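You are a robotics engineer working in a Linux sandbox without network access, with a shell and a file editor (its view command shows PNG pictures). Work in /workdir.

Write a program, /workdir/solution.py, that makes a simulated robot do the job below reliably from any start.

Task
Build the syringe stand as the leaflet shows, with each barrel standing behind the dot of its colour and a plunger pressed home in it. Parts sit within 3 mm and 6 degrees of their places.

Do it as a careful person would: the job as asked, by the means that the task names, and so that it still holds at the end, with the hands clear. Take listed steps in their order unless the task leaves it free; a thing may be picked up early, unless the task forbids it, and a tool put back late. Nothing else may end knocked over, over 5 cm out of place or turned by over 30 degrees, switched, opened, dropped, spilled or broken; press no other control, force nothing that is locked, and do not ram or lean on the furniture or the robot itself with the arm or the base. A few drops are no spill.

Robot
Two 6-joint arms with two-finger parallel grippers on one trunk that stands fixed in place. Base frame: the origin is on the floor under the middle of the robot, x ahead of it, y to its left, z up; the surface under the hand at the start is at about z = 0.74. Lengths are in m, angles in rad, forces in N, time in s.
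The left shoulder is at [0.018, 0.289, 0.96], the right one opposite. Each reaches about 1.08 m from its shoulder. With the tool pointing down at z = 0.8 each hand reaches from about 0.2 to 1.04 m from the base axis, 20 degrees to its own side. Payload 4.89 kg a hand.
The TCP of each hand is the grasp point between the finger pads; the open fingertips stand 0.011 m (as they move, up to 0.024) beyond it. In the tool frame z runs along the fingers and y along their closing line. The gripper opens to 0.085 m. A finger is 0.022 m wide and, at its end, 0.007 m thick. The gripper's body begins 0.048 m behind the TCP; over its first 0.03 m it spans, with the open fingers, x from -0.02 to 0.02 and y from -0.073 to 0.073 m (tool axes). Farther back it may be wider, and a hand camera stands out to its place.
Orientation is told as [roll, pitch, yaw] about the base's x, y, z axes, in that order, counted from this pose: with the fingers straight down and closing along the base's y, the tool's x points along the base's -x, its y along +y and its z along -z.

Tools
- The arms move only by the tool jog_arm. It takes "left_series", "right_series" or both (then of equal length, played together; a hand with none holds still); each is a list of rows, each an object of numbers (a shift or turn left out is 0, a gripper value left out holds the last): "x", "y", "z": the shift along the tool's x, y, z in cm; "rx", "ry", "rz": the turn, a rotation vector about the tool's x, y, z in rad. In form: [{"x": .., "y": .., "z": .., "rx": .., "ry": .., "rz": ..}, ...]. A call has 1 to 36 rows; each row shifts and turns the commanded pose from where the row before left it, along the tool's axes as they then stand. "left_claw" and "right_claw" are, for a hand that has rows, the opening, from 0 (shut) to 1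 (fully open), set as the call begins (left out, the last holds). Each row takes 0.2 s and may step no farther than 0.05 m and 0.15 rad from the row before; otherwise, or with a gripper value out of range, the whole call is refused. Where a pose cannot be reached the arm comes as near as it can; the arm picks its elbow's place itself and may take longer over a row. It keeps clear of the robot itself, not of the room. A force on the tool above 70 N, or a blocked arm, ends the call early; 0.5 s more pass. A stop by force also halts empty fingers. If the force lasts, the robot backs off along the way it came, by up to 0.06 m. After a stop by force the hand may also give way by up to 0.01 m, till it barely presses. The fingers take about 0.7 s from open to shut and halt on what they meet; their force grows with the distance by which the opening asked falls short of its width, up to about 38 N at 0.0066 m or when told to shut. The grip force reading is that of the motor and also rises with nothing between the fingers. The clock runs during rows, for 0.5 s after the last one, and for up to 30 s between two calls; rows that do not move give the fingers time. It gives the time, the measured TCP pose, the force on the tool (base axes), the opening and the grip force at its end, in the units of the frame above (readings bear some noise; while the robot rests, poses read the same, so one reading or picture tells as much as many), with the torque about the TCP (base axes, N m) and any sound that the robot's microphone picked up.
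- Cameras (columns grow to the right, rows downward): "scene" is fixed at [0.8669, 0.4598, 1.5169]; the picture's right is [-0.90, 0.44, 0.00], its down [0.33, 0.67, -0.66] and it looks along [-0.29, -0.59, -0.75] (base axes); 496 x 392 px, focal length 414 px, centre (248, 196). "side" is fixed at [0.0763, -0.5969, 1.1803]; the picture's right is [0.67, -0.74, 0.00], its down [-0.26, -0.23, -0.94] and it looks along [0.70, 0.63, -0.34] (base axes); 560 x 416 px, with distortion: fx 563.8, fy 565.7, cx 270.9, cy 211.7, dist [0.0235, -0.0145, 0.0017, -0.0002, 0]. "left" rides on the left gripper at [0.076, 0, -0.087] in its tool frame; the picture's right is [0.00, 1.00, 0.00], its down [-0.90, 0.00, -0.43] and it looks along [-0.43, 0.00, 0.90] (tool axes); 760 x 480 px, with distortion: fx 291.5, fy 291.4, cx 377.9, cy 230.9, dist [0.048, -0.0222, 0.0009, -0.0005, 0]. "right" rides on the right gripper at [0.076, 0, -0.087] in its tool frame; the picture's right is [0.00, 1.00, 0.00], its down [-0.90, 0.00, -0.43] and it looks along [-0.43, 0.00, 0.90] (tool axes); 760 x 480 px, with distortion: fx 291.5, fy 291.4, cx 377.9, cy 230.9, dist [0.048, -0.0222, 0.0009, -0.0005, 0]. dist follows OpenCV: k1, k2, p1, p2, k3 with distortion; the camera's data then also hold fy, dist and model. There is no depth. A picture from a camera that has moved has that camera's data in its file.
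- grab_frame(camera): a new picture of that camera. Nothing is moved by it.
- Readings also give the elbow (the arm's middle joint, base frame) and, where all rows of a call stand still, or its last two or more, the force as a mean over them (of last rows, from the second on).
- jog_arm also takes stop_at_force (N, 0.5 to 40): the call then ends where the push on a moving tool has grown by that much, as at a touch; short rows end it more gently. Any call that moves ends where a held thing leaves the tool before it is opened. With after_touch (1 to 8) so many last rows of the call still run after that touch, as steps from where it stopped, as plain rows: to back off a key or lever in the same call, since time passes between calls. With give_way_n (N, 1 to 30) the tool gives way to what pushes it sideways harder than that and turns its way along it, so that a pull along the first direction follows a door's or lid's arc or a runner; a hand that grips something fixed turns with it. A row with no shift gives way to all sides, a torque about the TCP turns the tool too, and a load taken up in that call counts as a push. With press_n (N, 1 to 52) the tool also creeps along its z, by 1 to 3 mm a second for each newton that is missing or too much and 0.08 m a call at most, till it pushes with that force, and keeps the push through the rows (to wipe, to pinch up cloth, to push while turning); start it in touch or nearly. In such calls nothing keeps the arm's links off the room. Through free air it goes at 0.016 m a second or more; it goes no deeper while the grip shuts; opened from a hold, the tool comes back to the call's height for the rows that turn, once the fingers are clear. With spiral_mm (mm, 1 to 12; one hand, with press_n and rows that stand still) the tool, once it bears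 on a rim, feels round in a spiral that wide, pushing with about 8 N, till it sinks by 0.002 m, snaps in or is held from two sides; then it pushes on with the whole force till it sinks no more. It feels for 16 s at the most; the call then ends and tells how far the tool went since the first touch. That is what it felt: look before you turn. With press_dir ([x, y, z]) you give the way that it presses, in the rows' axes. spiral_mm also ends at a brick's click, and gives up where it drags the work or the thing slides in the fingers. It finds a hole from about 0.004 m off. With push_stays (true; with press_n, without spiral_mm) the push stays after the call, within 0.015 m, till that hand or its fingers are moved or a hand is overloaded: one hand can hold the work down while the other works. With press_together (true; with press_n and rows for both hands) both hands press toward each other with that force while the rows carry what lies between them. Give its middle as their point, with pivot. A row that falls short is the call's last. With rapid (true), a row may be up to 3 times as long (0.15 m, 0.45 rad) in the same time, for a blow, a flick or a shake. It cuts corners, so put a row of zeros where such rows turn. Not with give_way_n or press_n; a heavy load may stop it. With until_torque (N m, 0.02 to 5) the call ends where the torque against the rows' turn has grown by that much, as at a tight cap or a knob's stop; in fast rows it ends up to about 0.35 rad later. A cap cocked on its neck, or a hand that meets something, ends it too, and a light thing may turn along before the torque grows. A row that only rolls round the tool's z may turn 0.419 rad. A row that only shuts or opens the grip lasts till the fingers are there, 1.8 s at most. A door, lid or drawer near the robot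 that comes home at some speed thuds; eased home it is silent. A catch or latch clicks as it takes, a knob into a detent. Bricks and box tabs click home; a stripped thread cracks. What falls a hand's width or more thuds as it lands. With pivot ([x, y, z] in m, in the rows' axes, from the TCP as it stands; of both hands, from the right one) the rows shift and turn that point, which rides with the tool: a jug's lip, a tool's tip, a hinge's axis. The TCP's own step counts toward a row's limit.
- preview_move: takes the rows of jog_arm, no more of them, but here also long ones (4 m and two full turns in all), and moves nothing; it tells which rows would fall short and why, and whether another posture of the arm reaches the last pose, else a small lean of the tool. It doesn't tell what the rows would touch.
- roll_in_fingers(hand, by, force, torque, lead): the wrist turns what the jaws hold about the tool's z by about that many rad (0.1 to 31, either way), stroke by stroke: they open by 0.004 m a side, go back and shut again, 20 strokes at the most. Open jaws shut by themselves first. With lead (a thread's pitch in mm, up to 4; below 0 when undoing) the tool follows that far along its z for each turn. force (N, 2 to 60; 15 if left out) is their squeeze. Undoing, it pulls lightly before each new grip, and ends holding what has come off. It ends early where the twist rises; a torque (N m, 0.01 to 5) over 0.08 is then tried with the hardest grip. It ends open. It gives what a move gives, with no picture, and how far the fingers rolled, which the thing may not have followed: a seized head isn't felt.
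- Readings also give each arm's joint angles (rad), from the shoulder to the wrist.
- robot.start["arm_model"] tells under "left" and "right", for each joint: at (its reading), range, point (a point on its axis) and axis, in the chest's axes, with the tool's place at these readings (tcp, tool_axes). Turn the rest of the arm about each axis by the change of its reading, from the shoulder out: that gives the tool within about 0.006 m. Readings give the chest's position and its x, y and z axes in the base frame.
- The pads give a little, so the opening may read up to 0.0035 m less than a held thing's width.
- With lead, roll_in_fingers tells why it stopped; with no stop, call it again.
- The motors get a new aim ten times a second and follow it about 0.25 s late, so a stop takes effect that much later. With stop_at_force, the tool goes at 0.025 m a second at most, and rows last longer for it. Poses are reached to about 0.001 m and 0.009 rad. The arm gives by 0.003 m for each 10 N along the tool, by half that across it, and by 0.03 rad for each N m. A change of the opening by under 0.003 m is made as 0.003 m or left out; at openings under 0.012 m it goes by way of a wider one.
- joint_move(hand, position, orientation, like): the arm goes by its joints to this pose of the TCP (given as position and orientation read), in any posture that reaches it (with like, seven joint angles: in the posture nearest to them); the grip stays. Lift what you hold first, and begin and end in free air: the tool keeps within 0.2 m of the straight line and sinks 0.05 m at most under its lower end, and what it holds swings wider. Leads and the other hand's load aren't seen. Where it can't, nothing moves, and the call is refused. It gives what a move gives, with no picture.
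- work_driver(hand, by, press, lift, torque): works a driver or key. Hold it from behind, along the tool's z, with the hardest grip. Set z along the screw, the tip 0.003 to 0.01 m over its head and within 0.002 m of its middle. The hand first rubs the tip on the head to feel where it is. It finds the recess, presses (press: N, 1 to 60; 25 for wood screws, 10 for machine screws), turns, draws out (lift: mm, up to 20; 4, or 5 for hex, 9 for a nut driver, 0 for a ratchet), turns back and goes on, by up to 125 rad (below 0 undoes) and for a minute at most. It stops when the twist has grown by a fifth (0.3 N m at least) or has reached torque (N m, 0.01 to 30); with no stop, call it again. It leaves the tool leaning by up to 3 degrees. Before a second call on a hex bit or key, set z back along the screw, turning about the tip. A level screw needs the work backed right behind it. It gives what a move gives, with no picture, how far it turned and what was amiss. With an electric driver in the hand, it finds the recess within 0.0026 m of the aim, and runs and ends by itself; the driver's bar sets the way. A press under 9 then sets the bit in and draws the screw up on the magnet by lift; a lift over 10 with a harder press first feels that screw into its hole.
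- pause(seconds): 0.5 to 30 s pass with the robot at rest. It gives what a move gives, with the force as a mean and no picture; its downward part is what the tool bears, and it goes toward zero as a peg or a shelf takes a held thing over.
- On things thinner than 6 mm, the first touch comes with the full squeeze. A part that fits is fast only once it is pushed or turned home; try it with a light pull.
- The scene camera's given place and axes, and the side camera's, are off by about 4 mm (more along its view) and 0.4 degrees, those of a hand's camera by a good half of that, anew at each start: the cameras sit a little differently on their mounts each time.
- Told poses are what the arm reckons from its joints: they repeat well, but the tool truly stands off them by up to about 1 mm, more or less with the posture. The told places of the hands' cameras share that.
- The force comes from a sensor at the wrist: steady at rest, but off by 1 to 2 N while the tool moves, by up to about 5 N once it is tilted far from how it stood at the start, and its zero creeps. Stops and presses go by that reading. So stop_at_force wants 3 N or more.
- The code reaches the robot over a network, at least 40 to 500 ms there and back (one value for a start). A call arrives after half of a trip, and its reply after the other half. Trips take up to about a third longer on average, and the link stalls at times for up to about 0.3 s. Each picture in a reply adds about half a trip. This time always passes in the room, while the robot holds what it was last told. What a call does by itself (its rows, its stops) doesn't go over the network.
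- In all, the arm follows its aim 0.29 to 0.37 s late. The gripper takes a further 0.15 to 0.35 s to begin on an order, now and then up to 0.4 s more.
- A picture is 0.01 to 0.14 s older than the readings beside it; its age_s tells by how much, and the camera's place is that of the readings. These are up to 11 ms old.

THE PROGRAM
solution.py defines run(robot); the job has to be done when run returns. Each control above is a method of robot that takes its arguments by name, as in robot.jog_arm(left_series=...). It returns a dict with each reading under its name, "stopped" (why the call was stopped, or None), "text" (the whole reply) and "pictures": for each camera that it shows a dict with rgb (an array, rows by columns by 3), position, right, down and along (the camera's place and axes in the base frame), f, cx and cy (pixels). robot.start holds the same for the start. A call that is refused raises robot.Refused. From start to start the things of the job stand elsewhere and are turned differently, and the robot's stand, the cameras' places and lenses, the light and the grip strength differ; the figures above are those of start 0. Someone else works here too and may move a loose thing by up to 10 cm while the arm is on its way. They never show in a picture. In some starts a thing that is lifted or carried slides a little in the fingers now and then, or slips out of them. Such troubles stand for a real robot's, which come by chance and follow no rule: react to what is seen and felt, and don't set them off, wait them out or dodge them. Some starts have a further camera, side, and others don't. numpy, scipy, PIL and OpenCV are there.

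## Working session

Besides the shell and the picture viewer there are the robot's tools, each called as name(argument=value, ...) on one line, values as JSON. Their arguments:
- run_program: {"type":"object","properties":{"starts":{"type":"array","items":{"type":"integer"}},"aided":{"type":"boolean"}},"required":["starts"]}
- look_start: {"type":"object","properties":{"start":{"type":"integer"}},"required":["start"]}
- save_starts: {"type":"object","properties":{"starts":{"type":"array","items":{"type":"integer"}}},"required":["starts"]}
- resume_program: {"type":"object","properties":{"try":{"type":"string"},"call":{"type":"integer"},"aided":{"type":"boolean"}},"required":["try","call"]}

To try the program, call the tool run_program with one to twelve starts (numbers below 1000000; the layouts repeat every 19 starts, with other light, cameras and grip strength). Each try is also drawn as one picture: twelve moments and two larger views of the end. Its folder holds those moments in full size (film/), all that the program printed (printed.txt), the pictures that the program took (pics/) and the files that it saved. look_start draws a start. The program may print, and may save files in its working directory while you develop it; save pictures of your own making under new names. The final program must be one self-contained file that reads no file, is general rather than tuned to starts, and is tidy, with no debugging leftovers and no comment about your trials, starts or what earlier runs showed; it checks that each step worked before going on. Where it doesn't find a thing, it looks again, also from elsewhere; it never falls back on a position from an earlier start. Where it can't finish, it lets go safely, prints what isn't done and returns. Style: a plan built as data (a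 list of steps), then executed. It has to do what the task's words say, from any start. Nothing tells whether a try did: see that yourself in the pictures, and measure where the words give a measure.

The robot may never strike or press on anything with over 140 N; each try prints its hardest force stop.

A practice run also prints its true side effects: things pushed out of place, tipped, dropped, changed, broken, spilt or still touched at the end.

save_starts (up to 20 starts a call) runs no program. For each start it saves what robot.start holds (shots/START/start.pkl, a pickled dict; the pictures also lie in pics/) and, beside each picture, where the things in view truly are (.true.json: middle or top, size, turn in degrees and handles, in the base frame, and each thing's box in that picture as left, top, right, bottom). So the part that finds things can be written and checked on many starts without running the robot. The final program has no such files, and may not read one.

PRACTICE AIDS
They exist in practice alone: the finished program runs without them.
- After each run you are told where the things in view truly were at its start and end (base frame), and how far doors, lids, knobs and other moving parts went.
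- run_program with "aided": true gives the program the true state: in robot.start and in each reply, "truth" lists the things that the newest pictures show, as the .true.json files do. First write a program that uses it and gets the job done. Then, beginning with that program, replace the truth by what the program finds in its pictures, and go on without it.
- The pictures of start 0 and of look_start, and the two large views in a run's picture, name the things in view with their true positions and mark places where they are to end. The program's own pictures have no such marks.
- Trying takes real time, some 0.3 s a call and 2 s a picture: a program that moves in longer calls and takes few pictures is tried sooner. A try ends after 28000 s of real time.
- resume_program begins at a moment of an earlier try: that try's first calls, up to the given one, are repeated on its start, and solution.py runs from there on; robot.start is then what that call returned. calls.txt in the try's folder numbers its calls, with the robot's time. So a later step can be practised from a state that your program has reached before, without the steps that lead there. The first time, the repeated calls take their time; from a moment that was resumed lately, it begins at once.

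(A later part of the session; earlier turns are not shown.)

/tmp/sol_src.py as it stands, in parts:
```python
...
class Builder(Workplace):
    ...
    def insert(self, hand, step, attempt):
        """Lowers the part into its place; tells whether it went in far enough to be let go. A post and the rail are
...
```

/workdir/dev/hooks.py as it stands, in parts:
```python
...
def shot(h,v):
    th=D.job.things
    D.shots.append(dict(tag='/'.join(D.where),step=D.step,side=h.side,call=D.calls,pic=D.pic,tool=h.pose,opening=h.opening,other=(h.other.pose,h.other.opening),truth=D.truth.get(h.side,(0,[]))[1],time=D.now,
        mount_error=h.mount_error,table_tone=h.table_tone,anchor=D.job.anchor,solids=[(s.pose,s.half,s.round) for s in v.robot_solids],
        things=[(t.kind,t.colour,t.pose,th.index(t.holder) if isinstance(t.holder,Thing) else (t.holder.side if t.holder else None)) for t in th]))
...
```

```bash
cd /workdir; cat dev/src/80_job.py dev/src/90_plan.py
```

```text
# ---------------------------------------------------------------------------------------------------- the skills

SQUARE = 3.5 * DEG                  # how far a flange may be turned from the line of the rail
PRESS_POINT = (0.010, 0, 0.0235)    # the edge of the shut fingertips, in the tool frame


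@dataclass(eq=False)
class Step:
    """Something to do with a part whose seat lies so far along the base, once some other steps are done."""
    action: str
    part: Thing
    hole: float = 0.0
    after: tuple = ()
    done: bool = False
    setbacks: int = 0

    def __str__(self):
        return f"{self.action.replace('_', ' ')} the {self.part.name}"


class Builder(Workplace):
    """What the hands can do with the parts. Each action checks its result and raises Setback if that is amiss."""

    def __init__(self, robot):
        super().__init__(robot)
        self.chance = np.random.default_rng(0)

    def whim(self, step):
        """A random cost, so that a step that has failed is tried in another way."""
        return self.chance.uniform(0, 0.4 * step.setbacks)

    def seat(self, step):
        return self.base.pose @ level(step.hole, HOLE_ROW, SEATED[step.part.kind])

    def mate(self, step):
        """The part that this one goes into: the rail for a barrel, a barrel for a plunger."""
        return step.after[0].part if step.part.kind in ("barrel", "plunger") else None

    def mouth(self, step):
        """The seat, shifted by the play that the rail or the barrel has taken."""
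        seat, mate = self.seat(step), self.mate(step)
        if mate is None:
            return seat
        if mate.kind == "barrel":
            offset = carry(mate.pose, LENGTH["barrel"] * UP) - seat[:3, 3]
        else:
            offset = min(carry(mate.pose, grid(BARREL_HOLES, [0], [0])) - seat[:3, 3], key=np.linalg.norm) / 2
        return shifted(seat, offset * (1, 1, 0))

    def offset(self, step):
        """How far the part is beside its place, and how far over it."""
        offset = step.part.middle - carry(self.seat(step), LENGTH[step.part.kind] / 2 * UP)
        return np.hypot(*offset[:2]), offset[2]

    def sits(self, step):
        """Whether the part is in its place; a plunger may still stand high."""
        beside, over = self.offset(step)
        tilt = (1.5 if step.part.kind == "rail" else 4) * DEG
        return beside < 0.0035 and (over < 0.003 or step.part.kind == "plunger") and lean_of(step.part.pose) < tilt

    def skew(self, part):
        return wrap(yaw_of(part.pose) - yaw_of(self.base.pose), np.pi)

    # ------------------------------------------------------------------------------------------------ taking and leaving

    def take_hold(self, hand, part, grip, width):
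        """Looks at the part from above and from close by, and shuts the fingers on it."""
        stand = part.holder if part.holder and part.holder.kind != "rest" else part
        self.stand_off(hand, part.pose @ grip, np.r_[part.middle[:2], min(part.middle[2], TABLE + SLAB)])
        hand.jaws(width + JAW_PLAY[part.kind])
        views = [hand.look()]
        self.track(views, stand, on_table(4, 1.5 if stand.kind not in RODS else 5))
        self.travel(hand, backed(part.pose @ grip, APPROACH), last=(part.pose @ grip)[:3, 2])
        views.append(hand.look())
        self.track(views[1:], stand, on_table(1, 0.3 if stand.kind not in RODS else 2))
        if stand is not part:
            self.track(views, part)
        tool = part.pose @ grip @ frame((0, -hand.middle, 0))
        blocked = hand.feel(backed(tool, APPROACH - 0.005), tool, force=5) and apart(hand.pose, tool) > 0.004
        if not blocked:
            hand.jaws(0)
        if blocked or abs(hand.opening - width) > 0.004:
            if hand.opening < 0.004:
                part.put(part.pose, None)
            hand.jaws(width + JAW_PLAY[part.kind])
            hand.move(backed(tool, APPROACH), last=-tool[:3, 2], step=0.01)
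            self.lose(part)
            raise Setback(f"the fingers {'met something on their way to' if blocked else 'did not close on'} the {part.name}")

    def fetch(self, hand, part, grip):
        self.take_hold(hand, part, grip, GRIP_WIDTH[part.kind])
        out = part.pose[:3, 2] if lean_of(part.pose) < 30 * DEG else UP
        depth = (ENTRY if part.holder is self.base else DRAW_OUT)[part.kind]
        part.stands = [(part.holder, part.place)] if part.holder and part.holder.kind != "rest" else []
        part.put(part.pose, hand)
        hand.load = part
        hand.move(shifted(hand.aim, (depth + 0.01) * out), last=out, step=0.015)

    def release(self, hand, pose, holder, way):
        part, hand.load = hand.load, None
        hand.jaws(GRIP_WIDTH[part.kind] + 0.7 * JAW_PLAY[part.kind])
        part.put(pose, holder)
        hand.move(*way, last=-hand.aim[:3, 2], step=0.006)

    def lay_down(self, hand, step):
        """Lays the part on a free spot of the table, from where it can be taken up in a better way."""
        part, room = hand.load, self.room(hand.load)
        length = part.place[:3, 0 if part.kind == "rail" else 2]
        spots = GROUND[::20, ::20][cv2.erode(self.area, np.ones((61, 61)), borderValue=0)[::20, ::20] > 0]
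        options = []
        for spot, heading in itertools.product(spots, range(-120, 121, 30)):
            tool = tool_pose((*spot, 0), (0, np.arctan(length[2] / length[0]), heading * DEG))
            tool = raised(tool, TABLE + 0.003 - lowest(tool, hand_solids(round(hand.opening, 3)) + hand.load_solids))
            free = box_gap(room.points * (1, 1, 0) + TABLE * UP, placed_solids(part.kind, tool @ part.place))
            if free > 0.03 and hand.arm.posture(tool)[0] > 0.03:
                cost = heading_cost(hand.arm, tool, part.kind) + 2 * apart(tool, hand.aim) - 15 * min(free, 0.1)
                options.append((cost + self.whim(step), tool))
        tools = [tool for _, tool in sorted(options, key=lambda option: option[0])[:40]
                 if np.isfinite(risk(*room.margins(hand.arm, [(tool, 0.03), (raised(tool, 0.04), 0.03)])))]
        if not tools:
            raise Setback(f"there is no place for the {part.name} on the table")

        def lying(tool):
            return Thing(part.kind, raised(tool @ part.place, TABLE - lowest(tool @ part.place, SOLIDS[part.kind])))

        tool = next((tool for tool in tools[:12] if choose_grip(self.hands, room, lying(tool), self.seat(step))[0]), tools[0])
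        self.travel(hand, raised(tool, 0.01))
        hand.feel(raised(tool, -0.008), force=3, step=0.002)
        part.stands = []
        self.release(hand, lying(tool).pose, None, [backed(raised(hand.aim, 0.002), APPROACH)])
        self.lose(part)
        self.seek(self.close_views(part.middle), part)

    # ------------------------------------------------------------------------------------------------ building in

    def build_in(self, step):
        part = step.part
        if part.holder is self.base and part not in self.lost and self.sits(step):
            return
        hand = self.pick_up(step)
        self.bring(hand, step)
        for attempt in range(4):
            self.line_up(hand, step)
            if self.insert(hand, step, attempt):
                return self.let_go(hand, step)
            hand.move(raised(hand.aim, ENTRY[part.kind] + HOVER - self.offset(step)[1]), last=UP, step=0.015)
            self.measure_load(hand, self.views(hand))
        raise Setback(f"the {part.name} does not go in")

    def pick_up(self, step):
        """Gets the part into a hand, held so that it can be built in."""
        part = step.part
        if part.holder in self.hands and part not in self.lost:
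            if step.setbacks % 3 and self.seated_tool(part.holder, step, required=False) is not None:
                return part.holder
            self.lay_down(part.holder, step)
        for _ in range(2):
            if part in self.lost:
                raise Setback(f"the {part.name} cannot be found")
            hand, grip = choose_grip(self.hands, self.room(part), part, self.seat(step), lambda: self.whim(step))
            if hand:
                self.fetch(hand, part, grip)
                return hand
            hand, grip = choose_grip(self.hands, self.room(part), part, None, lambda: self.whim(step))
            if hand:
                self.fetch(hand, part, grip)
                self.lay_down(hand, step)
        raise Setback(f"no grip on the {part.name} has room")

    def seated_tool(self, hand, step, required=True):
        """The tool pose at which the part, held as it is, would sit in its place."""
        grip, mouth = inverse(hand.load.place), self.mouth(step)
        cost, turn = placing_risk(hand.arm, self.room(hand.load), hand.load.kind, mouth, grip)
        if np.isfinite(cost):
            return mouth @ level(0, 0, 0, turn) @ grip
        if required:
            raise Setback(f"the {hand.load.name} cannot be built in as it is held")

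    def bring(self, hand, step):
        tool = self.seated_tool(hand, step)
        step.part.stands.append((self.base, inverse(self.base.pose) @ tool @ step.part.place))
        self.stand_off(hand, tool, np.r_[self.seat(step)[:2, 3], TABLE + SLAB])
        self.watch(hand, tool, self.seat(step))
        views = self.first_views(hand)
        if self.mate(step):
            self.track(views, self.mate(step))
        self.measure_load(hand, views)

    def line_up(self, hand, step):
        """Holds the part upright just over its place, as both cameras see it."""
        for attempt in range(4):
            hover = raised(self.seated_tool(hand, step), ENTRY[step.part.kind] + HOVER)
            if attempt and apart(hover, hand.pose) < 0.003 and turn_between(hover, hand.pose) < 0.6 * (1 + attempt) * DEG:
                return
            watching_from = hand.other.aim
            self.travel(hand, hover)
            if hand.other.aim is not watching_from:
                raise Setback("the watching hand had to make way")
            self.measure_load(hand, self.views(hand))

    def insert(self, hand, step, attempt):
        """Lowers the part into its place; tells whether it went in far enough to be let go. A post and the rail are
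        set right down; the others drop the last bit, since the fingers have no room lower down."""
        part, drops = hand.load, step.part.kind in ("barrel", "plunger")
        height = release_height(part.kind, inverse(part.place))
        aside = (self.mouth(step)[:3, 3] - carry(part.pose, 0.029 * (part.kind == "barrel") * UP)) * (1, 1, 0)
        goal = shifted(hand.aim, aside + (height - self.offset(step)[1] - 0.003 * (not drops)) * UP)
        if not hand.feel(shifted(hand.aim, aside - 0.003 * UP), goal, force=4, step=0.0025) and drops:
            return True
        if part.kind == "post" and self.offset(step)[1] > 0.003:
            hand.feel(goal, force=11, step=0.0006)
        if self.offset(step)[1] > height + 0.003 and (part.kind == "post" or attempt > 1):
            hand.feel_round(8 if part.kind == "post" else 4)
        self.measure_load(hand, self.views(hand))
        beside, over = self.offset(step)
        return beside < 0.005 and over < height + (0.008 if drops else 0.003)

    def let_go(self, hand, step):
        part = hand.load
        pose = self.mouth(step) @ level(0, 0, 0, yaw_of(part.pose) - yaw_of(self.base.pose))
        self.release(hand, pose, self.base, way_out(part.kind, hand.aim))
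        self.track(self.views(hand), part)
        if not self.sits(step):
            self.lose(part)
            raise Setback(f"the {part.name} does not sit right")

    # ------------------------------------------------------------------------------------------------ finishing

    def inspect(self, step):
        """Looks at the stand from above and measures the barrels and plungers in it."""
        views = self.close_views(carry(self.base.pose, (0, HOLE_ROW, 0.07)))
        self.track(views, self.base, on_table(4, 1.5))
        for part in self.all("barrel", "plunger"):
            if part.holder is self.base:
                self.track(views, part)

    def square(self, step):
        """Turns a barrel until its flange lies along the rail."""
        part = step.part
        if abs(self.skew(part)) < SQUARE:
            return
        room = self.room(*(thing for thing in self.all("barrel", "plunger") if apart(thing.pose, part.pose) < 0.04))
        options = []
        for hand, (cost, grip, width) in itertools.product(self.hands, turning_grips()):
            tools = [part.pose @ level(0, 0, 0, -share * self.skew(part)) @ grip for share in (0, 0.5, 1)]
            stations = [(backed(tool, back), width + JAW_PLAY["barrel"]) for tool in tools for back in (0, APPROACH)]
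            cost += heading_cost(hand.arm, tools[0], "rail") + risk(*room.margins(hand.arm, stations + [(tools[0], width)]))
            options.append((cost + self.whim(step), hand, grip, width))
        cost, hand, grip, width = min(options, key=lambda option: option[0])
        if np.isinf(cost):
            raise Setback(f"no grip on the {part.name} has room")
        self.take_hold(hand, part, grip, width)
        turned = part.pose @ level(0, 0, 0, -self.skew(part))
        hand.feel(turned @ inverse(part.pose) @ hand.aim, force=8)
        hand.jaws(width + JAW_PLAY["barrel"])
        part.put(turned, self.base)
        hand.move(backed(hand.aim, APPROACH), last=-hand.aim[:3, 2], step=0.01)
        self.inspect(step)
        if abs(self.skew(part)) > SQUARE:
            raise Setback(f"the flange of the {part.name} is still askew")

    def press(self, step):
        """Presses a plunger home with the shut fingertips."""
        top, room = carry(step.part.pose, LENGTH["plunger"] * UP), self.room(step.part, step.after[0].after[0].part)
        options = []
        for hand, tilt, heading in itertools.product(self.hands, (30, 40, 20), range(-60, 61, 15)):
            tool = aimed(top, tilt * DEG, heading * DEG, 0) @ frame(np.negative(PRESS_POINT))
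            cost = (abs(tilt - 30) / 30 + heading_cost(hand.arm, tool, "plunger") + 2 * abs(top[1] - hand.arm.shoulder[1])
                    + risk(*room.margins(hand.arm, [(tool, 0.0), (raised(tool, 0.03), 0.0)])))
            options.append((cost + self.whim(step), hand, tool))
        _, hand, tool = min(options, key=lambda option: option[0])
        grip = inverse(step.part.pose) @ tool
        self.stand_off(hand, tool, np.r_[top[:2], TABLE + SLAB])
        self.track([hand.look()], self.base, on_table(4, 1.5))
        hand.jaws(0)
        tool = step.part.pose @ grip @ frame((0, -hand.middle, 0))
        self.travel(hand, raised(tool, 0.008))
        hand.sounds.clear()
        touched = hand.feel(raised(tool, -0.005 - max(0.003, self.offset(step)[1])), force=16 + 4 * step.setbacks, step=0.001)
        over = carry(hand.pose, PRESS_POINT)[2] - self.seat(step)[2, 3] - LENGTH["plunger"]
        hand.move(raised(hand.aim, 0.025), last=UP)
        if not ("snap" in "".join(hand.sounds) or touched and abs(over) < 0.002 and step.setbacks > 1):
            raise Setback("the plunger did not snap home")
        step.part.put(raised(step.part.pose, -self.offset(step)[1]), self.base)

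    # ------------------------------------------------------------------------------------------------ setbacks

    def get_clear(self):
        """Lifts both hands from among the parts and takes them aside."""
        for hand in self.hands:
            if hand.load and not hand.holds_load:
                hand.load.put(hand.load.pose, None)
                self.lose(hand.load)
                hand.load = None
            if self.lifted_clear(hand, hand.aim)[2, 3] > hand.aim[2, 3] + 0.002:
                hand.follow(between(hand.aim, self.lifted_clear(hand, hand.aim), 0.015, 0.1))
        for hand in sorted(self.hands, key=lambda hand: hand.load is not None):
            self.park(hand)

    def recover(self):
        self.get_clear()
        self.take_stock()


# ---------------------------------------------------------------------------------------------------- the plan

MOST_SETBACKS = 8                   # at any one step


def make_plan(builder):
    """The steps in the leaflet's order. Parts that stand in front in their block are taken first."""
    def right_to_left(holes):
        return sorted(holes, key=lambda x: carry(builder.base.pose, (x, 0, 0))[1])

    posts = sorted(builder.all("post"), key=lambda post: post.pose[1, 3])
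    posts = [Step("build_in", post, hole) for post, hole in zip(posts, right_to_left(POST_HOLES))]
    rail = Step("build_in", builder.all("rail")[0], after=tuple(posts))
    barrels = sorted(builder.all("barrel"), key=lambda barrel: barrel.place[1, 3])
    barrels = {builder.holes[barrel.colour]: Step("build_in", barrel, builder.holes[barrel.colour], (rail,)) for barrel in barrels}
    plungers = sorted(builder.all("plunger"), key=lambda plunger: (plunger.holder.pose[1, 3], plunger.place[1, 3]))
    holes = np.array(right_to_left(BARREL_HOLES))[[1, 0, 2, 3]]
    plungers = [Step("build_in", plunger, hole, (barrels[hole],)) for plunger, hole in zip(plungers, holes)]

    def truing():
        return [Step("inspect", builder.base, after=(rail,))] + [Step("square", s.part, s.hole, (s,)) for s in barrels.values()]

    return [*posts, rail, *barrels.values(), *truing(), *plungers, *(Step("press", s.part, s.hole, (s,)) for s in plungers), *truing()]


def next_step(plan, hands):
    """The first step that can be done. Among its like, one whose part is in a hand or that has failed less comes first."""
    ready = [step for step in plan if not step.done and step.setbacks < MOST_SETBACKS and all(s.done for s in step.after)]
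    alike = itertools.takewhile(lambda step: (step.action, step.part.kind) == (ready[0].action, ready[0].part.kind), ready)
    return min(alike, key=lambda step: (step.part.holder not in hands, step.setbacks // 2), default=None)


def reopen(plan, builder):
    """Steps whose part is out of its place have to be done again, and so has all that follows from them."""
    for step in plan:
        if step.action == "build_in" and (step.part in builder.lost or step.part.holder is not builder.base):
            step.done = False
        step.done &= all(other.done for other in step.after)


def attempt(what, action, *arguments):
    try:
        action(*arguments)
    except Setback as setback:
        print(f"Setback while trying to {what}: {setback}.")
        return False
    return True


def run(robot):
    builder = Builder(robot)
    if not any(attempt("find the parts", builder.survey) for _ in range(4)):
        print("Nothing is done: the parts were not found.")
        return
    plan = make_plan(builder)
    while step := next_step(plan, builder.hands):
        step.done = attempt(step, getattr(builder, step.action), step)
        if not step.done:
            step.setbacks += 1
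            any(attempt("look round", builder.recover) for _ in range(3))
            reopen(plan, builder)
        if step.setbacks == MOST_SETBACKS and step.part.holder in builder.hands:
            attempt(f"lay down the {step.part.name}", builder.lay_down, step.part.holder, step)
    attempt("take the hands away", builder.get_clear)
    undone = [str(step) for step in plan if not step.done]
    print("Not done: " + ", ".join(undone) + "." if undone else "The stand is built.")
```

```bash
cd /workdir; cat dev/hooks.py dev/build.sh dev/lg.sh dev/data.py dev/ed.py dev/t_plan.py
```

```text
# ======================================================================== dev hooks
import pickle, time, traceback, functools
NAMES={'base':'syringe stand base','block':'drying block','rail':'stand rail','post':'stand post','barrel':'syringe barrel','plunger':'syringe plunger','rest':'rail rest'}
class D: shots=[]; truth={}; log=open('log.txt','w'); job=None; step=''; where=[]; now=0; calls=0; fits=[]; mute=0
def L(*a): print('%6.1f %3d'%(D.now,D.calls),*a,file=D.log,flush=True)
def mid(t): return carry(t.pose,(0,0,{'base':.018,'block':.018,'rest':.006}.get(t.kind,LENGTH.get(t.kind,0)/2)))
def true_of(t):
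    m=[u for u in D.truth.get('now',[]) if u['name']==NAMES.get(t.kind)]
    return min(m,key=lambda u:np.linalg.norm(u['centre']-mid(t))) if m else None
def err(t):
    u=true_of(t)
    if u is None: return ''
    e=mid(t)-u['centre']; s='err %5.1f %5.1f %5.1f'%tuple(e*1e3)
    b=D.job.base
    if t.kind in PARTS and b is not None and true_of(b) is not None and np.linalg.norm(mid(t)-mid(b))<.3: s+=' rel %5.1f %5.1f %5.1f'%tuple((e-mid(b)+true_of(b)['centre'])*1e3)
    if t.kind in('base','block','rail','barrel'): s+=' dyaw %.1f'%(wrap(yaw_of(t.pose)-u['yaw']*DEG,np.pi)/DEG)
    if t.kind in PARTS: s+=' lean %.1f/%s'%(lean_of(t.pose)/DEG,u['tilt'])
    return s
class Spy:
    def __init__(s,r): s.r=r; s.start=r.start; s.Refused=r.Refused
    def __getattr__(s,k):
        f=getattr(s.r,k)
        def g(**kw):
            rep=f(**kw); D.calls+=1; D.now=rep.get('time',D.now) or D.now
            if k=='grab_frame' and 'truth' in rep:
                D.truth[kw['camera']]=(D.calls,rep['truth'])
                D.truth['now']=list({(u['name'],tuple(u['centre'])):u for side in('left','right') if side in D.truth and D.truth[side][0]>=D.calls-1 for u in D.truth[side][1]}.values())
            if rep.get('stopped') or rep.get('heard'):
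                side='left' if 'left_series' in kw else 'right'
                L('      *',str(rep.get('stopped'))[15:].replace('the force on the tool changed by as much as','F')[:130],rep.get('heard') or '',rep.get(side+'_force'),rep.get(side+'_position'))
            return rep
        return g
def wrapm(cls,name,after=None,before=None):
    f=getattr(cls,name)
    @functools.wraps(f)
    def g(self,*a,**k):
        if before: before(self,*a,**k)
        D.where.append(name)
        try:
            r=f(self,*a,**k)
        except Setback as e:
            if not getattr(e,'told',0): e.told=1; L('!!!!',name,e,'fits',np.round(D.fits[-3:],2))
            raise
        finally: D.where.pop()
        if after: after(self,r,*a,**k)
        return r
    setattr(cls,name,g)
_fit=fit
def fit(*a,**k):
    q=_fit(*a,**k); D.fits.append(q); return q
_shows=shows
def shows(*a,**k):
    q=_shows(*a,**k); D.fits.append(q); return q
def qs(): return 'q %.2f c %.2f'%tuple(D.fits[-2:])
def shot(h,v):
    th=D.job.things
    D.shots.append(dict(tag='/'.join(D.where),step=D.step,side=h.side,call=D.calls,pic=D.pic,tool=h.pose,opening=h.opening,other=(h.other.pose,h.other.opening),truth=D.truth.get(h.side,(0,[]))[1],time=D.now,
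        mount_error=h.mount_error,table_tone=h.table_tone,anchor=D.job.anchor,solids=[(s.pose,s.half,s.round) for s in v.robot_solids],
        things=[(t.kind,t.colour,t.pose,th.index(t.holder) if isinstance(t.holder,Thing) else (t.holder.side if t.holder else None)) for t in th]))
_vi=View.__init__
def vi(self,picture,*a): D.pic=picture; _vi(self,picture,*a)
View.__init__=vi
wrapm(Hand,'look',lambda h,v:shot(h,v))
def ang(p): return '%.3f %.3f %.3f'%tuple(p[:3,3])+' r%.0f t%.0f h%.0f'%tuple(tool_angles(p)/DEG*(1,-1,1))
wrapm(Workplace,'survey',lambda s,r:[L('  ',t.name,err(t)) for t in s.all('base','block','rest','leaflet')])
wrapm(Workplace,'calibrate',lambda s,r,h:L('  calib',h.side,np.round(D.fits[-7:],2),np.round(h.mount_error[:3,3]*1e3,1),err(s.base)))
wrapm(Workplace,'measure',lambda s,r,v,t,*a:L('    track',''.join(x.hand.side[0] for x in v),t.name,qs(),err(t),'skew %.1f'%(s.skew(t)/DEG) if t.kind=='barrel' and t.holder is s.base else '','' if r else 'MISSING'))
wrapm(Workplace,'track')
def ml(s,r,h,v):
    L('    load',len(D.fits)-D.n0,'q',np.round(np.array(D.fits[D.n0:]).reshape(-1,3)[:4,1:].ravel(),2),'moved %.1f %.1f'%(apart(D.p0,h.load.pose)*1e3,turn_between(D.p0,h.load.pose)/DEG),err(h.load),'op',h.opening,'mid %.1f'%(h.middle*1e3))
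def mlb(s,h,v): D.n0=len(D.fits); D.p0=h.load.pose
wrapm(Workplace,'measure_load',ml,mlb)
wrapm(Workplace,'watch',lambda s,r,h,*a:L('    watch',ang(h.other.aim)))
wrapm(Workplace,'seek',lambda s,r,v,p:L('  sought',p.name,'LOST' if p in s.lost else err(p),np.round(p.middle,3),np.round(D.fits[-6:],2)))
for n in('first_views','views','travel','stand_off','overview','close_views'): wrapm(Workplace,n)
wrapm(Builder,'take_hold',lambda s,r,h,p,g,*a:L('  fetched op',h.opening),lambda s,h,p,g,*a:L('  fetch',h.side,ang(p.pose@g),'ahead %.1f'%(1e3*np.linalg.norm(g[:2,3])/max(np.linalg.norm(g[:2,2]),1e-3))))
wrapm(Builder,'insert',lambda s,r,h,st,a:L('  insert',r,ang(h.pose),'height %.1f'%((st.part.pose[2,3]-s.seat(st)[2,3])*1e3)))
_ll=likely_line
def likely_line(*a):
    r=_ll(*a); L('    line',np.round(r[0],3),np.round(r[1],2),'%.2f'%r[2]); return r
wrapm(Hand,'feel_round',None,lambda h,f:L('    spiral'))
def stepb(s,st): D.step=str(st); L('==',st,st.hole)
for n in ('build_in','square','press','inspect'):
    if hasattr(Builder,n): wrapm(Builder,n,None,stepb)
for n in ('bring','line_up','let_go','recover','lay_down','take_stock','put_aside'):
    if hasattr(Builder,n): wrapm(Builder,n,None,(lambda n:lambda s,*a,**k:L('  '+n))(n))
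_init=Builder.__init__
def init(self,robot): D.job=self; _init(self,robot)
Builder.__init__=init
_run=run
def verdict(robot):
    T={}
    for c in('scene','left','right'):
        for u in robot.grab_frame(camera=c).get('truth',[]): T[u['name'],tuple(u['centre'])]=u
    T=list(T.values()); B=[u for u in T if u['name']==NAMES['base']]
    if not B: return
    b=level(*B[0]['centre'][:2],TABLE,B[0]['yaw']*DEG); out=[]; ok=True
    for kind,holes in(('post',POST_HOLES),('rail',(0,)),('barrel',BARREL_HOLES),('plunger',BARREL_HOLES)):
        for x in holes:
            c=carry(b,(x,HOLE_ROW,SEATED[kind]+LENGTH[kind]/2)); m=[u for u in T if u['name']==NAMES[kind]]
            if not m: out.append('?'); continue
            u=min(m,key=lambda u:np.linalg.norm(u['centre']-c)); d=np.linalg.norm(u['centre']-c)*1e3; y=wrap(u['yaw']*DEG-yaw_of(b),np.pi)/DEG if kind in('rail','barrel') else 0
            ok&=bool(d<3 and abs(y)<6 and min(u['tilt'],180-u['tilt'])<6); out.append('%s%.1f'%(kind[:2],d)+('/%.0f'%y if kind=='barrel' else ''))
    print('VERDICT',ok,' '.join(out)); L('VERDICT',ok,' '.join(out))
def run(robot):
    robot=Spy(robot)
    try: _run(robot)
    except Exception as e:
        open('trace.txt','w').write(traceback.format_exc()); L('CRASH',repr(e)[:200]); print('CRASH',D.step,repr(e)[:200])
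    finally:
        for s in D.shots: s['pic']=dict(s['pic'])
        pickle.dump(D.shots,open('shots.pkl','wb')); verdict(robot); L('cpu %.0f'%time.process_time())
#!/bin/sh
# usage: build.sh [extra files]   (dev build with hooks);  build.sh final
cd /workdir
if [ "$1" = final ]; then cat dev/src/*.py > solution.py; else cat dev/src/*.py dev/hooks.py "$@" > solution.py; fi
python -m py_compile solution.py
#!/bin/sh
# lg.sh run [from-line] : compact log
cut -c1-${W:-175} /workdir/runs/$1/log.txt | grep -v 'track r. base\|track l. base\|  bring\|  let_go\|  line_up' | sed -n "${2:-8},${3:-\$}p"
import sys,pickle,numpy as np,cv2; sys.path.insert(0,'/workdir/dev')
from load import load; from truth import truth,start; from shots import shots
import os
S=load(os.environ.get('UPTO','59')); globals().update({k:v for k,v in S.__dict__.items() if not k.startswith('__')})
class FakeHand:
    def __init__(s,st,side):
        s.side=side; s.pose=tool_pose(st[side+'_position'],st[side+'_orientation']); s.mount=inverse(s.pose)@camera_pose(st['pictures'][side]); s.mount_error=np.eye(4); s.opening=.0853; s.load=None
def world(s):
    T=truth(s%19); th=[]
    g=lambda n:[t for t in T if t['name']==n]
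    b=g('syringe stand base')[0]; base=Thing('base',level(*b['centre'][:2],TABLE,b['yaw']*DEG))
    b=g('stand rail')[0]; rail=Thing('rail',level(*b['centre'][:2],TABLE+.012,b['yaw']*DEG)); th=[base,rail,Thing('rest',raised(rail.pose,-.012))]
    for p in g('stand post'):
        yaw=p['yaw']*DEG; blk=Thing('block',level(*p['centre'][:2],TABLE,yaw)@frame((0,.052,0))); th.append(blk)
        cols=iter(('blue','yellow') if p['centre'][1]>0 else ('red','green'))
        for k,x,y,z,t in BLOCK_SLOTS: th.append(Thing(k,level(x,y,z,t),blk,next(cols) if k=='barrel' else ''))
    for b in g('syringe leaflet'): th.append(Thing('leaflet',level(*b['centre'][:2],TABLE,b['yaw']*DEG)@frame((0,-.0965,0))))
    return th
def start_views(s):
    st=start(s); H=[FakeHand(st,side) for side in('left','right')]; V=[View(st['pictures'][h.side],h,gripper_solids(h.pose,.0853)) for h in H]
    for v in V: v.hand.table_tone=table_tone(v)
    return V
def run_views(run):
    s=int(run.split('start')[1]); st=start(s if s<39 else s%19); H={side:FakeHand(st,side) for side in('left','right')}; out=[]
    for sh in shots(run):
        h=H[sh['side']]; h.opening=sh['opening']; v=View(sh['pic'],h,sh.get('solids') or gripper_solids(sh['tool'],sh['opening'])); v.shot=sh; out.append(v)
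        if not hasattr(h,'table_tone'): h.table_tone=table_tone(v)
    return out,H
def shot_things(v):
    th=[Thing(k,p,None,c) for k,c,p,h in v.shot['things']]
    for t,(k,c,p,h) in zip(th,v.shot['things']):
        if h=='hand': v.hand.pose=v.shot['tool']; t.put(p,v.hand)
    for t,(k,c,p,h) in zip(th,v.shot['things']):
        if h is not None and h!='hand': t.put(p,th[h])
    return th
def solids_of(things): return [s for t in things for s in placed_solids(t.kind,t.pose)]
def draw(v,group,scene,z=2,crop=True):
    im=cv2.resize(v.rgb.clip(0,255).astype(np.uint8),None,fx=z,fy=z,interpolation=cv2.INTER_CUBIC)
    off=np.arange(-2,2.1,.5); p,sl,ch,co=edge_samples(v,group,scene,off); f,c=nearest_edges(ch,co,off); px=v.project(p)
    for (x,y),ff,cc in zip(px,f,c):
        cv2.circle(im,(int(((x+.5)*z-.5)*16),int(((y+.5)*z-.5)*16)),12,(0,255,0) if abs(ff)<1 and cc>CLEAR_EDGE/2 else (255,255,0) if cc<=CLEAR_EDGE/2 else (255,0,0),-1,cv2.LINE_AA,4)
    if crop and len(px):
        a=(px.min(0)-12).clip(0).astype(int)*z; b=(px.max(0)+12).astype(int)*z; im=im[a[1]:b[1],a[0]:b[0]]
    return im
def sheet(ims,name='a',W=1600):
    rows=[[]]
    for im in ims:
        if sum(i.shape[1] for i in rows[-1])+im.shape[1]>W and rows[-1]: rows.append([])
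        rows[-1].append(im[:,:W])
    out=[]
    for r in rows:
        h=max(i.shape[0] for i in r); x=np.hstack([np.pad(i,((0,h-i.shape[0]),(0,0),(0,0))) for i in r]); out.append(np.pad(x,((0,0),(0,W-x.shape[1]),(0,0))))
    cv2.imwrite(f'/workdir/view/{name}.png',np.vstack(out)[...,::-1])
def LEVEL(mm,deg,z=.001): return np.array([mm/1e3,mm/1e3,z,0,0,deg*DEG])
def calibrated(run):
    V,H=run_views(run)
    for side in H:
        vs=[v for v in V if v.shot['tag']=='calib' and v.hand.side==side]; th=shot_things(vs[0]); b=th[0]; p0=b.pose
        q=fit(vs,[b],th,b.pose,LEVEL(3,1,.0007),calibrate=True); H[side].report=(q,np.round((b.pose-p0)[:3,3]*1e3,1),round((yaw_of(b.pose)-yaw_of(p0))/DEG,2))
    return V,H
def twist(P): return np.r_[P[:3,3]*1e3,Rotation.from_matrix(P[:3,:3]).as_rotvec()/DEG]

# ---- new format (runs >= 015)
def new_views(run):
    s=int(run.split('start')[1]); st=start(s%19); out=[]
    for sh in shots(run):
        h=FakeHand(st,sh['side']); h.opening=sh['opening']; h.pose=sh['tool']; h.mount_error=sh['mount_error']; h.table_tone=sh['table_tone']
        v=View(sh['pic'],h,[Solid(p,hf,r) for p,hf,r in sh['solids']]); v.shot=sh; out.append(v)
    return out
def new_things(v,hands):
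    th=[Thing(k,p,None,c) for k,c,p,h in v.shot['things']]
    for t,(k,c,p,h) in zip(th,v.shot['things']):
        if isinstance(h,str): t.put(p,hands[h])
    for t,(k,c,p,h) in zip(th,v.shot['things']):
        if isinstance(h,int): t.put(p,th[h])
    return th
def at(run,calls):
    V=[v for v in new_views_cached(run) if v.shot['call'] in calls]; H={v.hand.side:v.hand for v in V}
    for side in('left','right'):
        if side not in H: H[side]=FakeHand(start(0),side); H[side].pose=V[0].shot['other'][0]
    return V,new_things(V[-1],H)
import functools
@functools.lru_cache(2)
def _shots(run): return shots(run)
def new_views_cached(run,calls=None):
    class Lazy(list): pass
    s=int(run.split('start')[1]); st=start(s%19); out=[]
    for sh in _shots(run):
        if calls is not None and sh['call'] not in calls: continue
        h=FakeHand(st,sh['side']); h.opening=sh['opening']; h.pose=sh['tool']; h.mount=inverse(h.pose)@camera_pose(sh['pic']); h.mount_error=sh['mount_error']; h.table_tone=sh['table_tone']; h.middle=0
        v=View(sh['pic'],h,[Solid(p,hf,r) for p,hf,r in sh['solids']]); v.shot=sh; out.append(v)
    return out
def at(run,calls):
    V=new_views_cached(run,calls); H={v.hand.side:v.hand for v in V}
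    for side in('left','right'):
        if side not in H: H[side]=FakeHand(start(0),side); H[side].pose=V[0].shot['other'][0]
    return V,new_things(V[-1],H)
def edit(p,*pairs):
    p='/workdir/dev/'+p; s=open(p).read()
    for a,b in pairs:
        assert s.count(a)>=1,(p,a)
        s=s.replace(a,b)
    open(p,'w').write(s)
def span(p,a,b,new):
    p='/workdir/dev/'+p; s=open(p).read(); i=s.index(a); j=s.index(b,i) if b else len(s)
    open(p,'w').write(s[:i]+new+s[j:])
import os; os.environ['UPTO']='99'
from data import *
import time
class R: pass
def fake(s):
    r=R(); r.start=start(s); b=Builder(r); b.things=world(s); b.base=b.things[0]; b.holes=dict(zip(COLOURS,BARREL_HOLES)); b.things[1].put(b.things[1].pose,b.things[2])
    LE={4:(.99,-.04,-92),5:(.81,.2,-84),7:(.89,.06,-79),8:(.86,.06,-93),9:(1.07,-.1,-91),10:(.93,-.11,-111),11:(.99,0,-95),12:(1.07,.02,-76),13:(1.07,.07,-89)}
    if s in LE: b.things.append(Thing('leaflet',level(*LE[s][:2],TABLE,LE[s][2]*DEG)))
    b.moves=0; yc=np.mean([t.pose[1,3] for t in b.all('block')]); b.sides=(yc-.73,yc+.73)
    def follow(h,poses,opening=None,**o):
        h.pose=h.aim=poses[-1]; b.moves+=1
        if opening is not None: h.readings[h.side+'_opening']=max(opening,GRIP_WIDTH[b.kind]) if not opening else opening; h.readings[h.side+'_gripper_force']=30
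    for h in b.hands: h.follow=follow.__get__(h); h.look=lambda:None; h.aim=h.pose=mirrored(h,*OVERVIEWS[0][1])
    b.track=lambda *a:None; b.area=np.uint8((GROUND[...,0]>.4)&(GROUND[...,0]<1.15)&(abs(GROUND[...,1]-yc)<.65)); b.first_views=b.views=lambda h:None; b.measure_load=lambda *a:None; b.measure_seated=lambda *a:True
    return b
if __name__=='__main__':
  for s in map(int,sys.argv[1:]):
    b=fake(s); t0=time.time(); out=[]; mid=carry(b.base.pose,SLAB*UP)
    for h in b.hands:
        for tilt,heading in CALIBRATION:
            try: b.stand_off(h,mirrored(h,mid*(1,h.sign,1),tilt,heading),mid)
            except Setback as e: out.append('CAL %s'%e)
    for st in make_plan(b):
        p=st.part; b.kind=p.kind
        try:
            if st.action=='press': st.setbacks=0; b.press(st)
            elif st.action=='inspect': b.inspect(st)
            elif st.action=='square':
                p.put(p.pose@level(0,0,0,np.random.choice([-12,12])*DEG),b.base); b.kind='post'; th=b.take_hold; b.take_hold=lambda h,p,g,w:(out.append('sq%s%.0f t%.0f'%(h.side[0],w*1e3,-tool_angles(p.pose@g)[1]/DEG)),th(h,p,g,w)); b.square(st); b.take_hold=th
            elif st.action=='build_in':
                c=0; h,g=choose_grip(b.hands,b.room(p),p,b.seat(st))
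                if h is None: raise Setback('NONE')
                a=tool_angles(p.pose@g)/DEG; b.fetch(h,p,g); b.bring(h,st); b.line_up(h,st); b.insert(h,st,0); a2=tool_angles(h.aim)/DEG; w=tool_angles(h.other.aim)/DEG
                out.append('%s%.1f t%.0f %.0f>%.0f w%.0f/%.0f'%(h.side[0],c,-a[1],a[2],a2[2],w[2]-a2[2],100*np.linalg.norm((h.other.aim@h.other.mount)[:3,3]-np.r_[b.seat(st)[:2,3],.85]))); b.let_go(h,st)
        except Setback as e:
            if 'snap' in str(e): continue
            out.append('!!%s %s'%(st,e)); p.put(b.seat(st),b.base)
            for h in b.hands: h.load=None; h.aim=h.pose=mirrored(h,*PARKED[0])
    print(s,'%.0fs'%(time.time()-t0),b.moves,'|'.join(out),flush=True)
```

```bash
cd /workdir; cat runs/018_start0/printed.txt | head -20; grep -n '!!!!\|^.*== ' runs/018_start0/log.txt | cut -c1-150 | head -50
```

```text
Setback while trying to build in the rail: the base is not where it was.
Setback while trying to build in the rail: the base is not where it was.
Setback while trying to build in the rail: the base is not where it was.
Setback while trying to build in the green barrel: the green barrel cannot be built in as it is held.
Setback while trying to build in the green barrel: the base is not where it was.
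Setback while trying to build in the green barrel: the base is not where it was.
Setback while trying to build in the green barrel: the green barrel is not where it was.
Setback while trying to build in the green barrel: the base is not where it was.
Setback while trying to build in the green barrel: the base is not where it was.
Setback while trying to build in the green barrel: the base is not where it was.
Setback while trying to build in the green barrel: the base is not where it was.
Setback while trying to build in the plunger: the plunger is not where it was.
Setback while trying to build in the plunger: the plunger is not where it was.
Setback while trying to inspect the base: the blue barrel is not where it was.
Setback while trying to build in the blue barrel: no grip on the blue barrel has room.
Setback while trying to build in the blue barrel: no grip on the blue barrel has room.
Setback while trying to build in the blue barrel: no grip on the blue barrel has room.
Setback while trying to build in the blue barrel: no grip on the blue barrel has room.
Setback while trying to build in the blue barrel: no grip on the blue barrel has room.
Setback while trying to build in the blue barrel: no grip on the blue barrel has room.
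8: 109.1  32 == build in the post 0.112
29: 167.4  56 == build in the post -0.112
50: 231.5  82 == build in the rail 0.0
58: 273.2  96 !!!! track the base is not where it was fits [0.55 0.15 0.9 ]
65: 292.4 102 == build in the rail 0.0
69: 303.4 106 !!!! track the base is not where it was fits [0.94 0.15 0.89]
76: 322.6 112 == build in the rail 0.0
80: 333.5 116 !!!! track the base is not where it was fits [0.95 0.15 0.91]
87: 352.7 122 == build in the rail 0.0
112: 458.2 161 == build in the blue barrel 0.069
131: 520.4 183 == build in the red barrel -0.069
152: 592.7 210 == build in the yellow barrel -0.023
171: 663.5 235 == build in the green barrel 0.023
178: 696.0 245 !!!! bring the green barrel cannot be built in as it is held fits [0.82 0.95 0.91]
185: 712.6 252 == build in the green barrel 0.023
199: 799.8 280 !!!! track the base is not where it was fits [0.46 0.   0.  ]
206: 818.3 286 == build in the green barrel 0.023
210: 828.6 290 !!!! track the base is not where it was fits [0.93 0.   0.  ]
217: 847.4 296 == build in the green barrel 0.023
226: 912.8 316 !!!! track the green barrel is not where it was fits [0.7  0.03 0.02]
236: 955.6 332 == build in the green barrel 0.023
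244: 991.6 345 !!!! track the base is not where it was fits [0.37 0.   0.  ]
251:1010.7 351 == build in the green barrel 0.023
255:1021.6 355 !!!! track the base is not where it was fits [0.93 0.   0.  ]
262:1042.6 362 == build in the green barrel 0.023
276:1126.6 389 !!!! track the base is not where it was fits [0.33 0.   0.  ]
283:1145.8 395 == build in the green barrel 0.023
287:1156.5 399 !!!! track the base is not where it was fits [0.93 0.   0.  ]
299:1222.7 419 == inspect the base 0.0
304:1233.8 423 == square the blue barrel 0.069
310:1259.3 433 == square the blue barrel 0.069
315:1271.0 438 == square the red barrel -0.069
316:1271.0 438 == square the yellow barrel -0.023
322:1299.7 449 == square the yellow barrel -0.023
327:1315.0 454 == build in the plunger 0.069
350:1397.2 485 !!!! track the plunger is not where it was fits [0.73 0.7  0.22]
360:1437.3 500 == build in the plunger 0.069
361:1437.3 500 == build in the plunger -0.023
380:1497.9 523 !!!! track the plunger is not where it was fits [0.64 0.72 0.33]
390:1536.7 538 == build in the plunger -0.023
391:1536.7 538 == build in the plunger -0.069
410:1596.6 561 == press the plunger 0.069
413:1618.9 568 == press the plunger -0.023
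416:1635.2 575 == press the plunger -0.069
419:1651.0 582 == inspect the base 0.0
422:1662.1 587 !!!! track the blue barrel is not where it was fits [0.96 0.83 0.  ]
451:1793.6 637 == build in the blue barrel 0.069
452:1793.6 637 !!!! build_in no grip on the blue barrel has room fits [0.56 0.58 0.58]
459:1830.6 647 == build in the blue barrel 0.069
460:1830.6 647 !!!! build_in no grip on the blue barrel has room fits [0.91 0.67 0.92]
```

```bash
cd /workdir; for s in 1 2; do n=$(grep -n '== inspect' runs/018_start$s/log.txt | sed -n 2p | cut -d: -f1); echo start $s; sed -n "$n,$((n+22))p" runs/018_start$s/log.txt | cut -c1-150; done
```

```text
start 1
 906.9 389 == inspect the base 0.0
 916.7 394     track ll base q 0.91 c 0.94 err  -1.1  -0.1  -0.4 dyaw -0.1  
 916.7 394     track ll red barrel q 0.90 c 0.00 err  -0.8   0.3  -1.2 rel   0.3   0.4  -0.8 dyaw -2.7 lean 0.5/0 skew -1.6 MISSING
 916.7 394 !!!! track the red barrel is not where it was fits [0.94 0.9  0.  ]
 916.7 394   recover
 926.0 396   take_stock
 939.2 404     track lrlr base q 0.81 c 0.90 err  -0.8  -0.9  -0.9 dyaw -0.3  
 939.2 404     track lrlr block q 0.96 c 0.94 err  -0.1  -1.1  -1.4 dyaw -0.5  
 939.2 404     track lrlr block q 0.88 c 0.95 err  -0.0  -0.1  -1.1 dyaw -0.3  
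 939.2 404     track lrlr leaflet q 0.41 c 0.92   
 948.2 408     track ll base q 0.88 c 0.94 err  -1.3  -0.1  -0.5 dyaw -0.1  
 948.2 408     track ll red barrel q 0.85 c 0.66 err  -1.2   0.1  -0.5 rel   0.1   0.1   0.0 dyaw -2.1 lean 0.5/0 skew -1.0 
 948.2 408   sought red barrel err  -1.2   0.1  -0.5 rel   0.1   0.1   0.0 dyaw -2.1 lean 0.5/0 [0.807 0.14  0.805] [0.92 0.65 0.88 0.94 0.85 0.66]
 948.2 408 == inspect the base 0.0
 957.3 412     track ll base q 0.90 c 0.94 err  -1.2  -0.1  -0.6 dyaw -0.1  
 957.3 412     track ll green barrel q 0.93 c 0.00 err  -0.8  -0.4  -0.7 rel   0.4  -0.4  -0.1 dyaw -1.0 lean 0.7/0 skew 1.1 MISSING
 957.3 412 !!!! track the green barrel is not where it was fits [0.94 0.93 0.  ]
 957.3 412   recover
 966.6 414   take_stock
 979.8 422     track lrlr base q 0.82 c 0.89 err  -0.8  -0.9  -0.8 dyaw -0.2  
 979.8 422     track lrlr block q 0.96 c 0.93 err   0.1  -1.1  -1.3 dyaw -0.5  
 979.8 422     track lrlr block q 0.84 c 0.94 err   0.1  -0.1  -1.2 dyaw -0.2  
 979.8 422     track lrlr leaflet q 0.39 c 0.91   
start 2
 847.2 348 == inspect the base 0.0
 857.3 353     track ll base q 0.77 c 0.95 err  -0.3  -0.9  -0.5 dyaw -0.6  
 857.3 353     track ll red barrel q 0.92 c 0.56 err  -0.2  -1.7  -0.6 rel   0.0  -0.9  -0.1 dyaw -0.7 lean 0.8/0 skew 0.9 
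 857.3 353     track ll green barrel q 0.90 c 0.38 err  -1.1  -0.6  -0.6 rel  -0.9   0.3  -0.1 dyaw -0.0 lean 0.5/0 skew -0.4 
 857.3 353     track ll plunger q 0.84 c 0.64 err  -0.8  -1.3  -0.2 rel  -0.5  -0.5   0.3 lean 0.4/0  
 857.3 353     track ll blue barrel q 0.94 c 0.00 err  -0.9  -1.4  -1.1 rel  -0.7  -0.6  -0.7 dyaw -2.2 lean 0.5/0 skew -3.6 MISSING
 857.3 353 !!!! track the blue barrel is not where it was fits [0.64 0.94 0.  ]
 857.3 353   recover
 864.9 355   take_stock
 878.2 363     track lrlr base q 0.60 c 0.78 err   1.8  -2.0  -1.0 dyaw -0.9  
 878.2 363     track lrlr block q 0.82 c 0.75 err   0.4  -1.8  -0.8 dyaw -0.3  
 878.2 363     track lrlr block q 0.62 c 0.96 err  -0.1  -1.6  -1.4 dyaw -0.0  
 878.2 363     track lrlr leaflet q 0.50 c 0.91   
 890.0 368     track rr base q 0.81 c 0.95 err   1.8  -2.4  -0.1 dyaw -0.7  
 890.0 368     track rr blue barrel q 0.91 c 0.00 err   1.0  -3.0  -0.7 rel  -0.8  -0.6  -0.7 dyaw -2.4 lean 0.5/0 skew -3.6 MISSING
 898.4 372     track rr base q 0.78 c 0.95 err   1.9  -2.4  -0.0 dyaw -0.7  
 898.4 372     track rr blue barrel q 0.91 c 0.00 err   0.6  -2.5  -0.5 rel  -1.2  -0.1  -0.5 dyaw 1.3 lean 0.0/0 skew 0.0 MISSING
 898.4 372     line [ 0.849 -0.015  0.791] [ 0.57  0.35 -0.74] 0.40
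 907.4 376     line [ 0.82  -0.018  0.78 ] [-0.29  0.13  0.95] 0.67
 907.4 376     line [ 0.871 -0.003  0.771] [-0.74 -0.37  0.57] 0.37
 916.9 380     line [ 0.876 -0.01   0.823] [-0.56 -0.25  0.79] 0.61
 916.9 380   sought blue barrel err  29.7   9.5   6.9 rel  27.8  11.9   6.9 dyaw 3.3 lean 32.0/0 [0.884 0.001 0.812] [0.66 0.73 0.61 0.41 0.47 0.61]
 916.9 380 == build in the blue barrel 0.069
```

```bash
cd /workdir; sed -n '50,60p;171,235p' runs/018_start0/log.txt | cut -c1-150
```

```text
 231.5  82 == build in the rail 0.0
 231.5  82   fetch left 0.585 -0.143 0.772 r-0 t15 h-85 ahead 16.0
 240.5  85     track l rail q 0.88 c 0.64 err   1.5   0.6  -1.5 rel  -0.3  -0.1  -0.9 dyaw 0.3 lean 0.0/0  
 249.6  88     track l rail q 0.83 c 0.55 err   1.8   0.4  -1.6 rel  -0.0  -0.4  -1.0 dyaw 0.2 lean 0.0/0  
 255.9  90   fetched op 0.034
 257.9  91   bring
 273.2  94     watch 0.669 -0.243 1.084 r-0 t40 h60
 273.2  96     track l base q 0.15 c 0.90 err   1.8   0.8  -0.6 dyaw 0.2  MISSING
 273.2  96 !!!! track the base is not where it was fits [0.55 0.15 0.9 ]
 273.2  96   recover
 284.9  98   take_stock
 663.5 235 == build in the green barrel 0.023
 663.5 235   fetch right 0.775 -0.277 0.836 r0 t40 h24 ahead 12.0
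 680.4 239     track r block q 0.83 c 0.82 err   0.4   0.8  -0.8 dyaw 0.5  
 687.1 242     track r block q 0.79 c 0.82 err   0.4   0.6  -0.9 dyaw 0.5  
 687.1 242     track rr green barrel q 0.95 c 0.91 err   0.4   1.1  -1.2 rel  -1.1   0.2  -0.1 dyaw 0.4 lean 0.2/0  
 693.8 244   fetched op 0.0173
 696.0 245   bring
 696.0 245 !!!! bring the green barrel cannot be built in as it is held fits [0.82 0.95 0.91]
 696.0 245   recover
 705.2 248   take_stock
 712.6 252     track ll base q 0.90 c 0.91 err   1.5   0.9  -0.6 dyaw -0.0  
 712.6 252     track ll block q 0.87 c 0.96 err   0.6   0.6  -1.1 dyaw 0.5  
 712.6 252     track ll block q 0.88 c 0.91 err  75.1 -522.5  -0.5 dyaw -2.2  
 712.6 252     track ll leaflet q 0.75 c 0.93   
 712.6 252 == build in the green barrel 0.023
 712.6 252   lay_down
 730.6 255       * 9 (right hand): F was asked; the commanded pose now lies on the row's line, as far along as the tool got  [1.2, -0.1, 2.5] [0.5998,
 749.6 262     line [ 0.586 -0.542  0.744] [-1.   -0.02  0.01] 0.91
 760.2 266     line [ 0.587 -0.543  0.746] [ 1.    0.02 -0.06] 0.89
 760.2 266   sought green barrel err   1.2   1.4  -0.3 dyaw -0.1 lean 89.3/89 [ 0.571 -0.54   0.749] [0.91 0.91 0.75 0.5  0.49 0.74]
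 760.2 266   fetch right 0.617 -0.543 0.768 r11 t-19 h3 ahead 20.0
 769.0 269     track r green barrel q 0.95 c 0.42 err   1.2   1.2  -0.5 dyaw -0.2 lean 89.3/89  
 778.0 272     track r green barrel q 0.98 c 0.46 err   1.4   1.2  -0.9 dyaw -0.1 lean 89.3/89  
 782.3 273       * 12 (right hand): F was asked; the commanded pose now lies on the row's line, as far along as the tool got  [0.9, -0.8, 0.8] [0.6176
 784.5 274   fetched op 0.0173
 786.8 275   bring
 799.8 278     watch 0.718 0.078 1.083 r0 t40 h-75
 799.8 280     track r base q 0.00 c 0.00 err   1.5   0.9  -0.6 dyaw -0.0  MISSING
 799.8 280 !!!! track the base is not where it was fits [0.46 0.   0.  ]
 799.8 280   recover
 811.1 282   take_stock
 818.3 286     track ll base q 0.91 c 0.92 err   1.4   0.9  -0.4 dyaw 0.0  
 818.3 286     track ll block q 0.88 c 0.96 err   0.7   0.5  -1.3 dyaw 0.5  
 818.3 286     track ll block q 0.89 c 0.92 err  75.1 -522.7  -0.5 dyaw -2.2  
 818.3 286     track ll leaflet q 0.68 c 0.93   
 818.3 286 == build in the green barrel 0.023
 818.3 286   bring
 828.6 288     watch 0.718 0.077 1.083 r0 t40 h-75
 828.6 290     track r base q 0.00 c 0.00 err   1.4   0.9  -0.4 dyaw 0.0  MISSING
 828.6 290 !!!! track the base is not where it was fits [0.93 0.   0.  ]
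 828.6 290   recover
 839.9 292   take_stock
 847.4 296     track ll base q 0.90 c 0.91 err   1.1   1.1   0.1 dyaw -0.0  
 847.4 296     track ll block q 0.87 c 0.95 err   0.4   0.5  -0.8 dyaw 0.5  
 847.4 296     track ll block q 0.88 c 0.89 err  74.8 -522.3  -0.0 dyaw -2.2  
 847.4 296     track ll leaflet q 0.66 c 0.93   
 847.4 296 == build in the green barrel 0.023
 847.4 296   lay_down
 866.6 299       * 10 (right hand): F was asked; the commanded pose now lies on the row's line, as far along as the tool got  [0.2, -1.0, 0.6] [0.7204
 884.5 306     line [ 0.69  -0.544  0.743] [ 1.    0.03 -0.01] 0.91
 894.9 310     line [ 0.69  -0.544  0.743] [-1.   -0.02 -0.  ] 0.91
 894.9 310   sought green barrel err   1.1   0.7  -0.8 dyaw 0.1 lean 89.1/89 [ 0.675 -0.541  0.748] [0.5  0.47 0.82 0.9  0.9  0.81]
 894.9 310   fetch right 0.721 -0.544 0.767 r12 t-33 h7 ahead 22.5
 903.7 313     track r green barrel q 0.96 c 0.70 err   0.9   0.5  -0.8 dyaw -0.2 lean 89.1/89  
 912.8 316     track r green barrel q 0.03 c 0.02 err -68.1  38.5  -0.8 dyaw 3.8 lean 89.1/89  MISSING
 912.8 316 !!!! track the green barrel is not where it was fits [0.7  0.03 0.02]
 912.8 316   recover
 924.8 319   take_stock
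 940.0 327     track lrlr base q 0.89 c 0.85 err   1.0   1.1  -0.1 dyaw -0.1  
 940.0 327     track lrlr block q 0.84 c 0.96 err   0.9   0.5  -0.5 dyaw 0.3  
 940.0 327     track lrlr block q 0.70 c 0.91 err   2.4   2.2  -0.1 dyaw 0.6  
 940.0 327     track lrlr leaflet q 0.72 c 0.93   
 940.0 327     line [ 0.766 -0.58   0.75 ] [-0.98  0.18  0.08] 0.78
 955.6 332     line [ 0.759 -0.583  0.743] [-1.    0.05  0.  ] 0.89
 955.6 332   sought green barrel err   0.7   0.6  -0.3 dyaw 0.1 lean 89.3/89 [ 0.744 -0.579  0.749] [0.5  0.5  0.79 0.91 0.91 0.75]
```

```bash
cd /workdir; cat > /tmp/a.py <<'E'
import sys; sys.path.insert(0,'/workdir/dev')
from data import *
ims=[]
for run,calls in (('018_start0',(95,96)),('018_start0',(279,280))):
    V,th=at(run,calls)
    for v in V: print(v.shot['call'],v.hand.side,v.shot['tag']); ims.append(draw(v,[th[0]],th,1,False))
sheet(ims,W=1520)
E
python /tmp/a.py
```

```text
95 left build_in/bring/first_views
96 right build_in/bring/first_views
279 right build_in/bring/first_views
280 left build_in/bring/first_views
```

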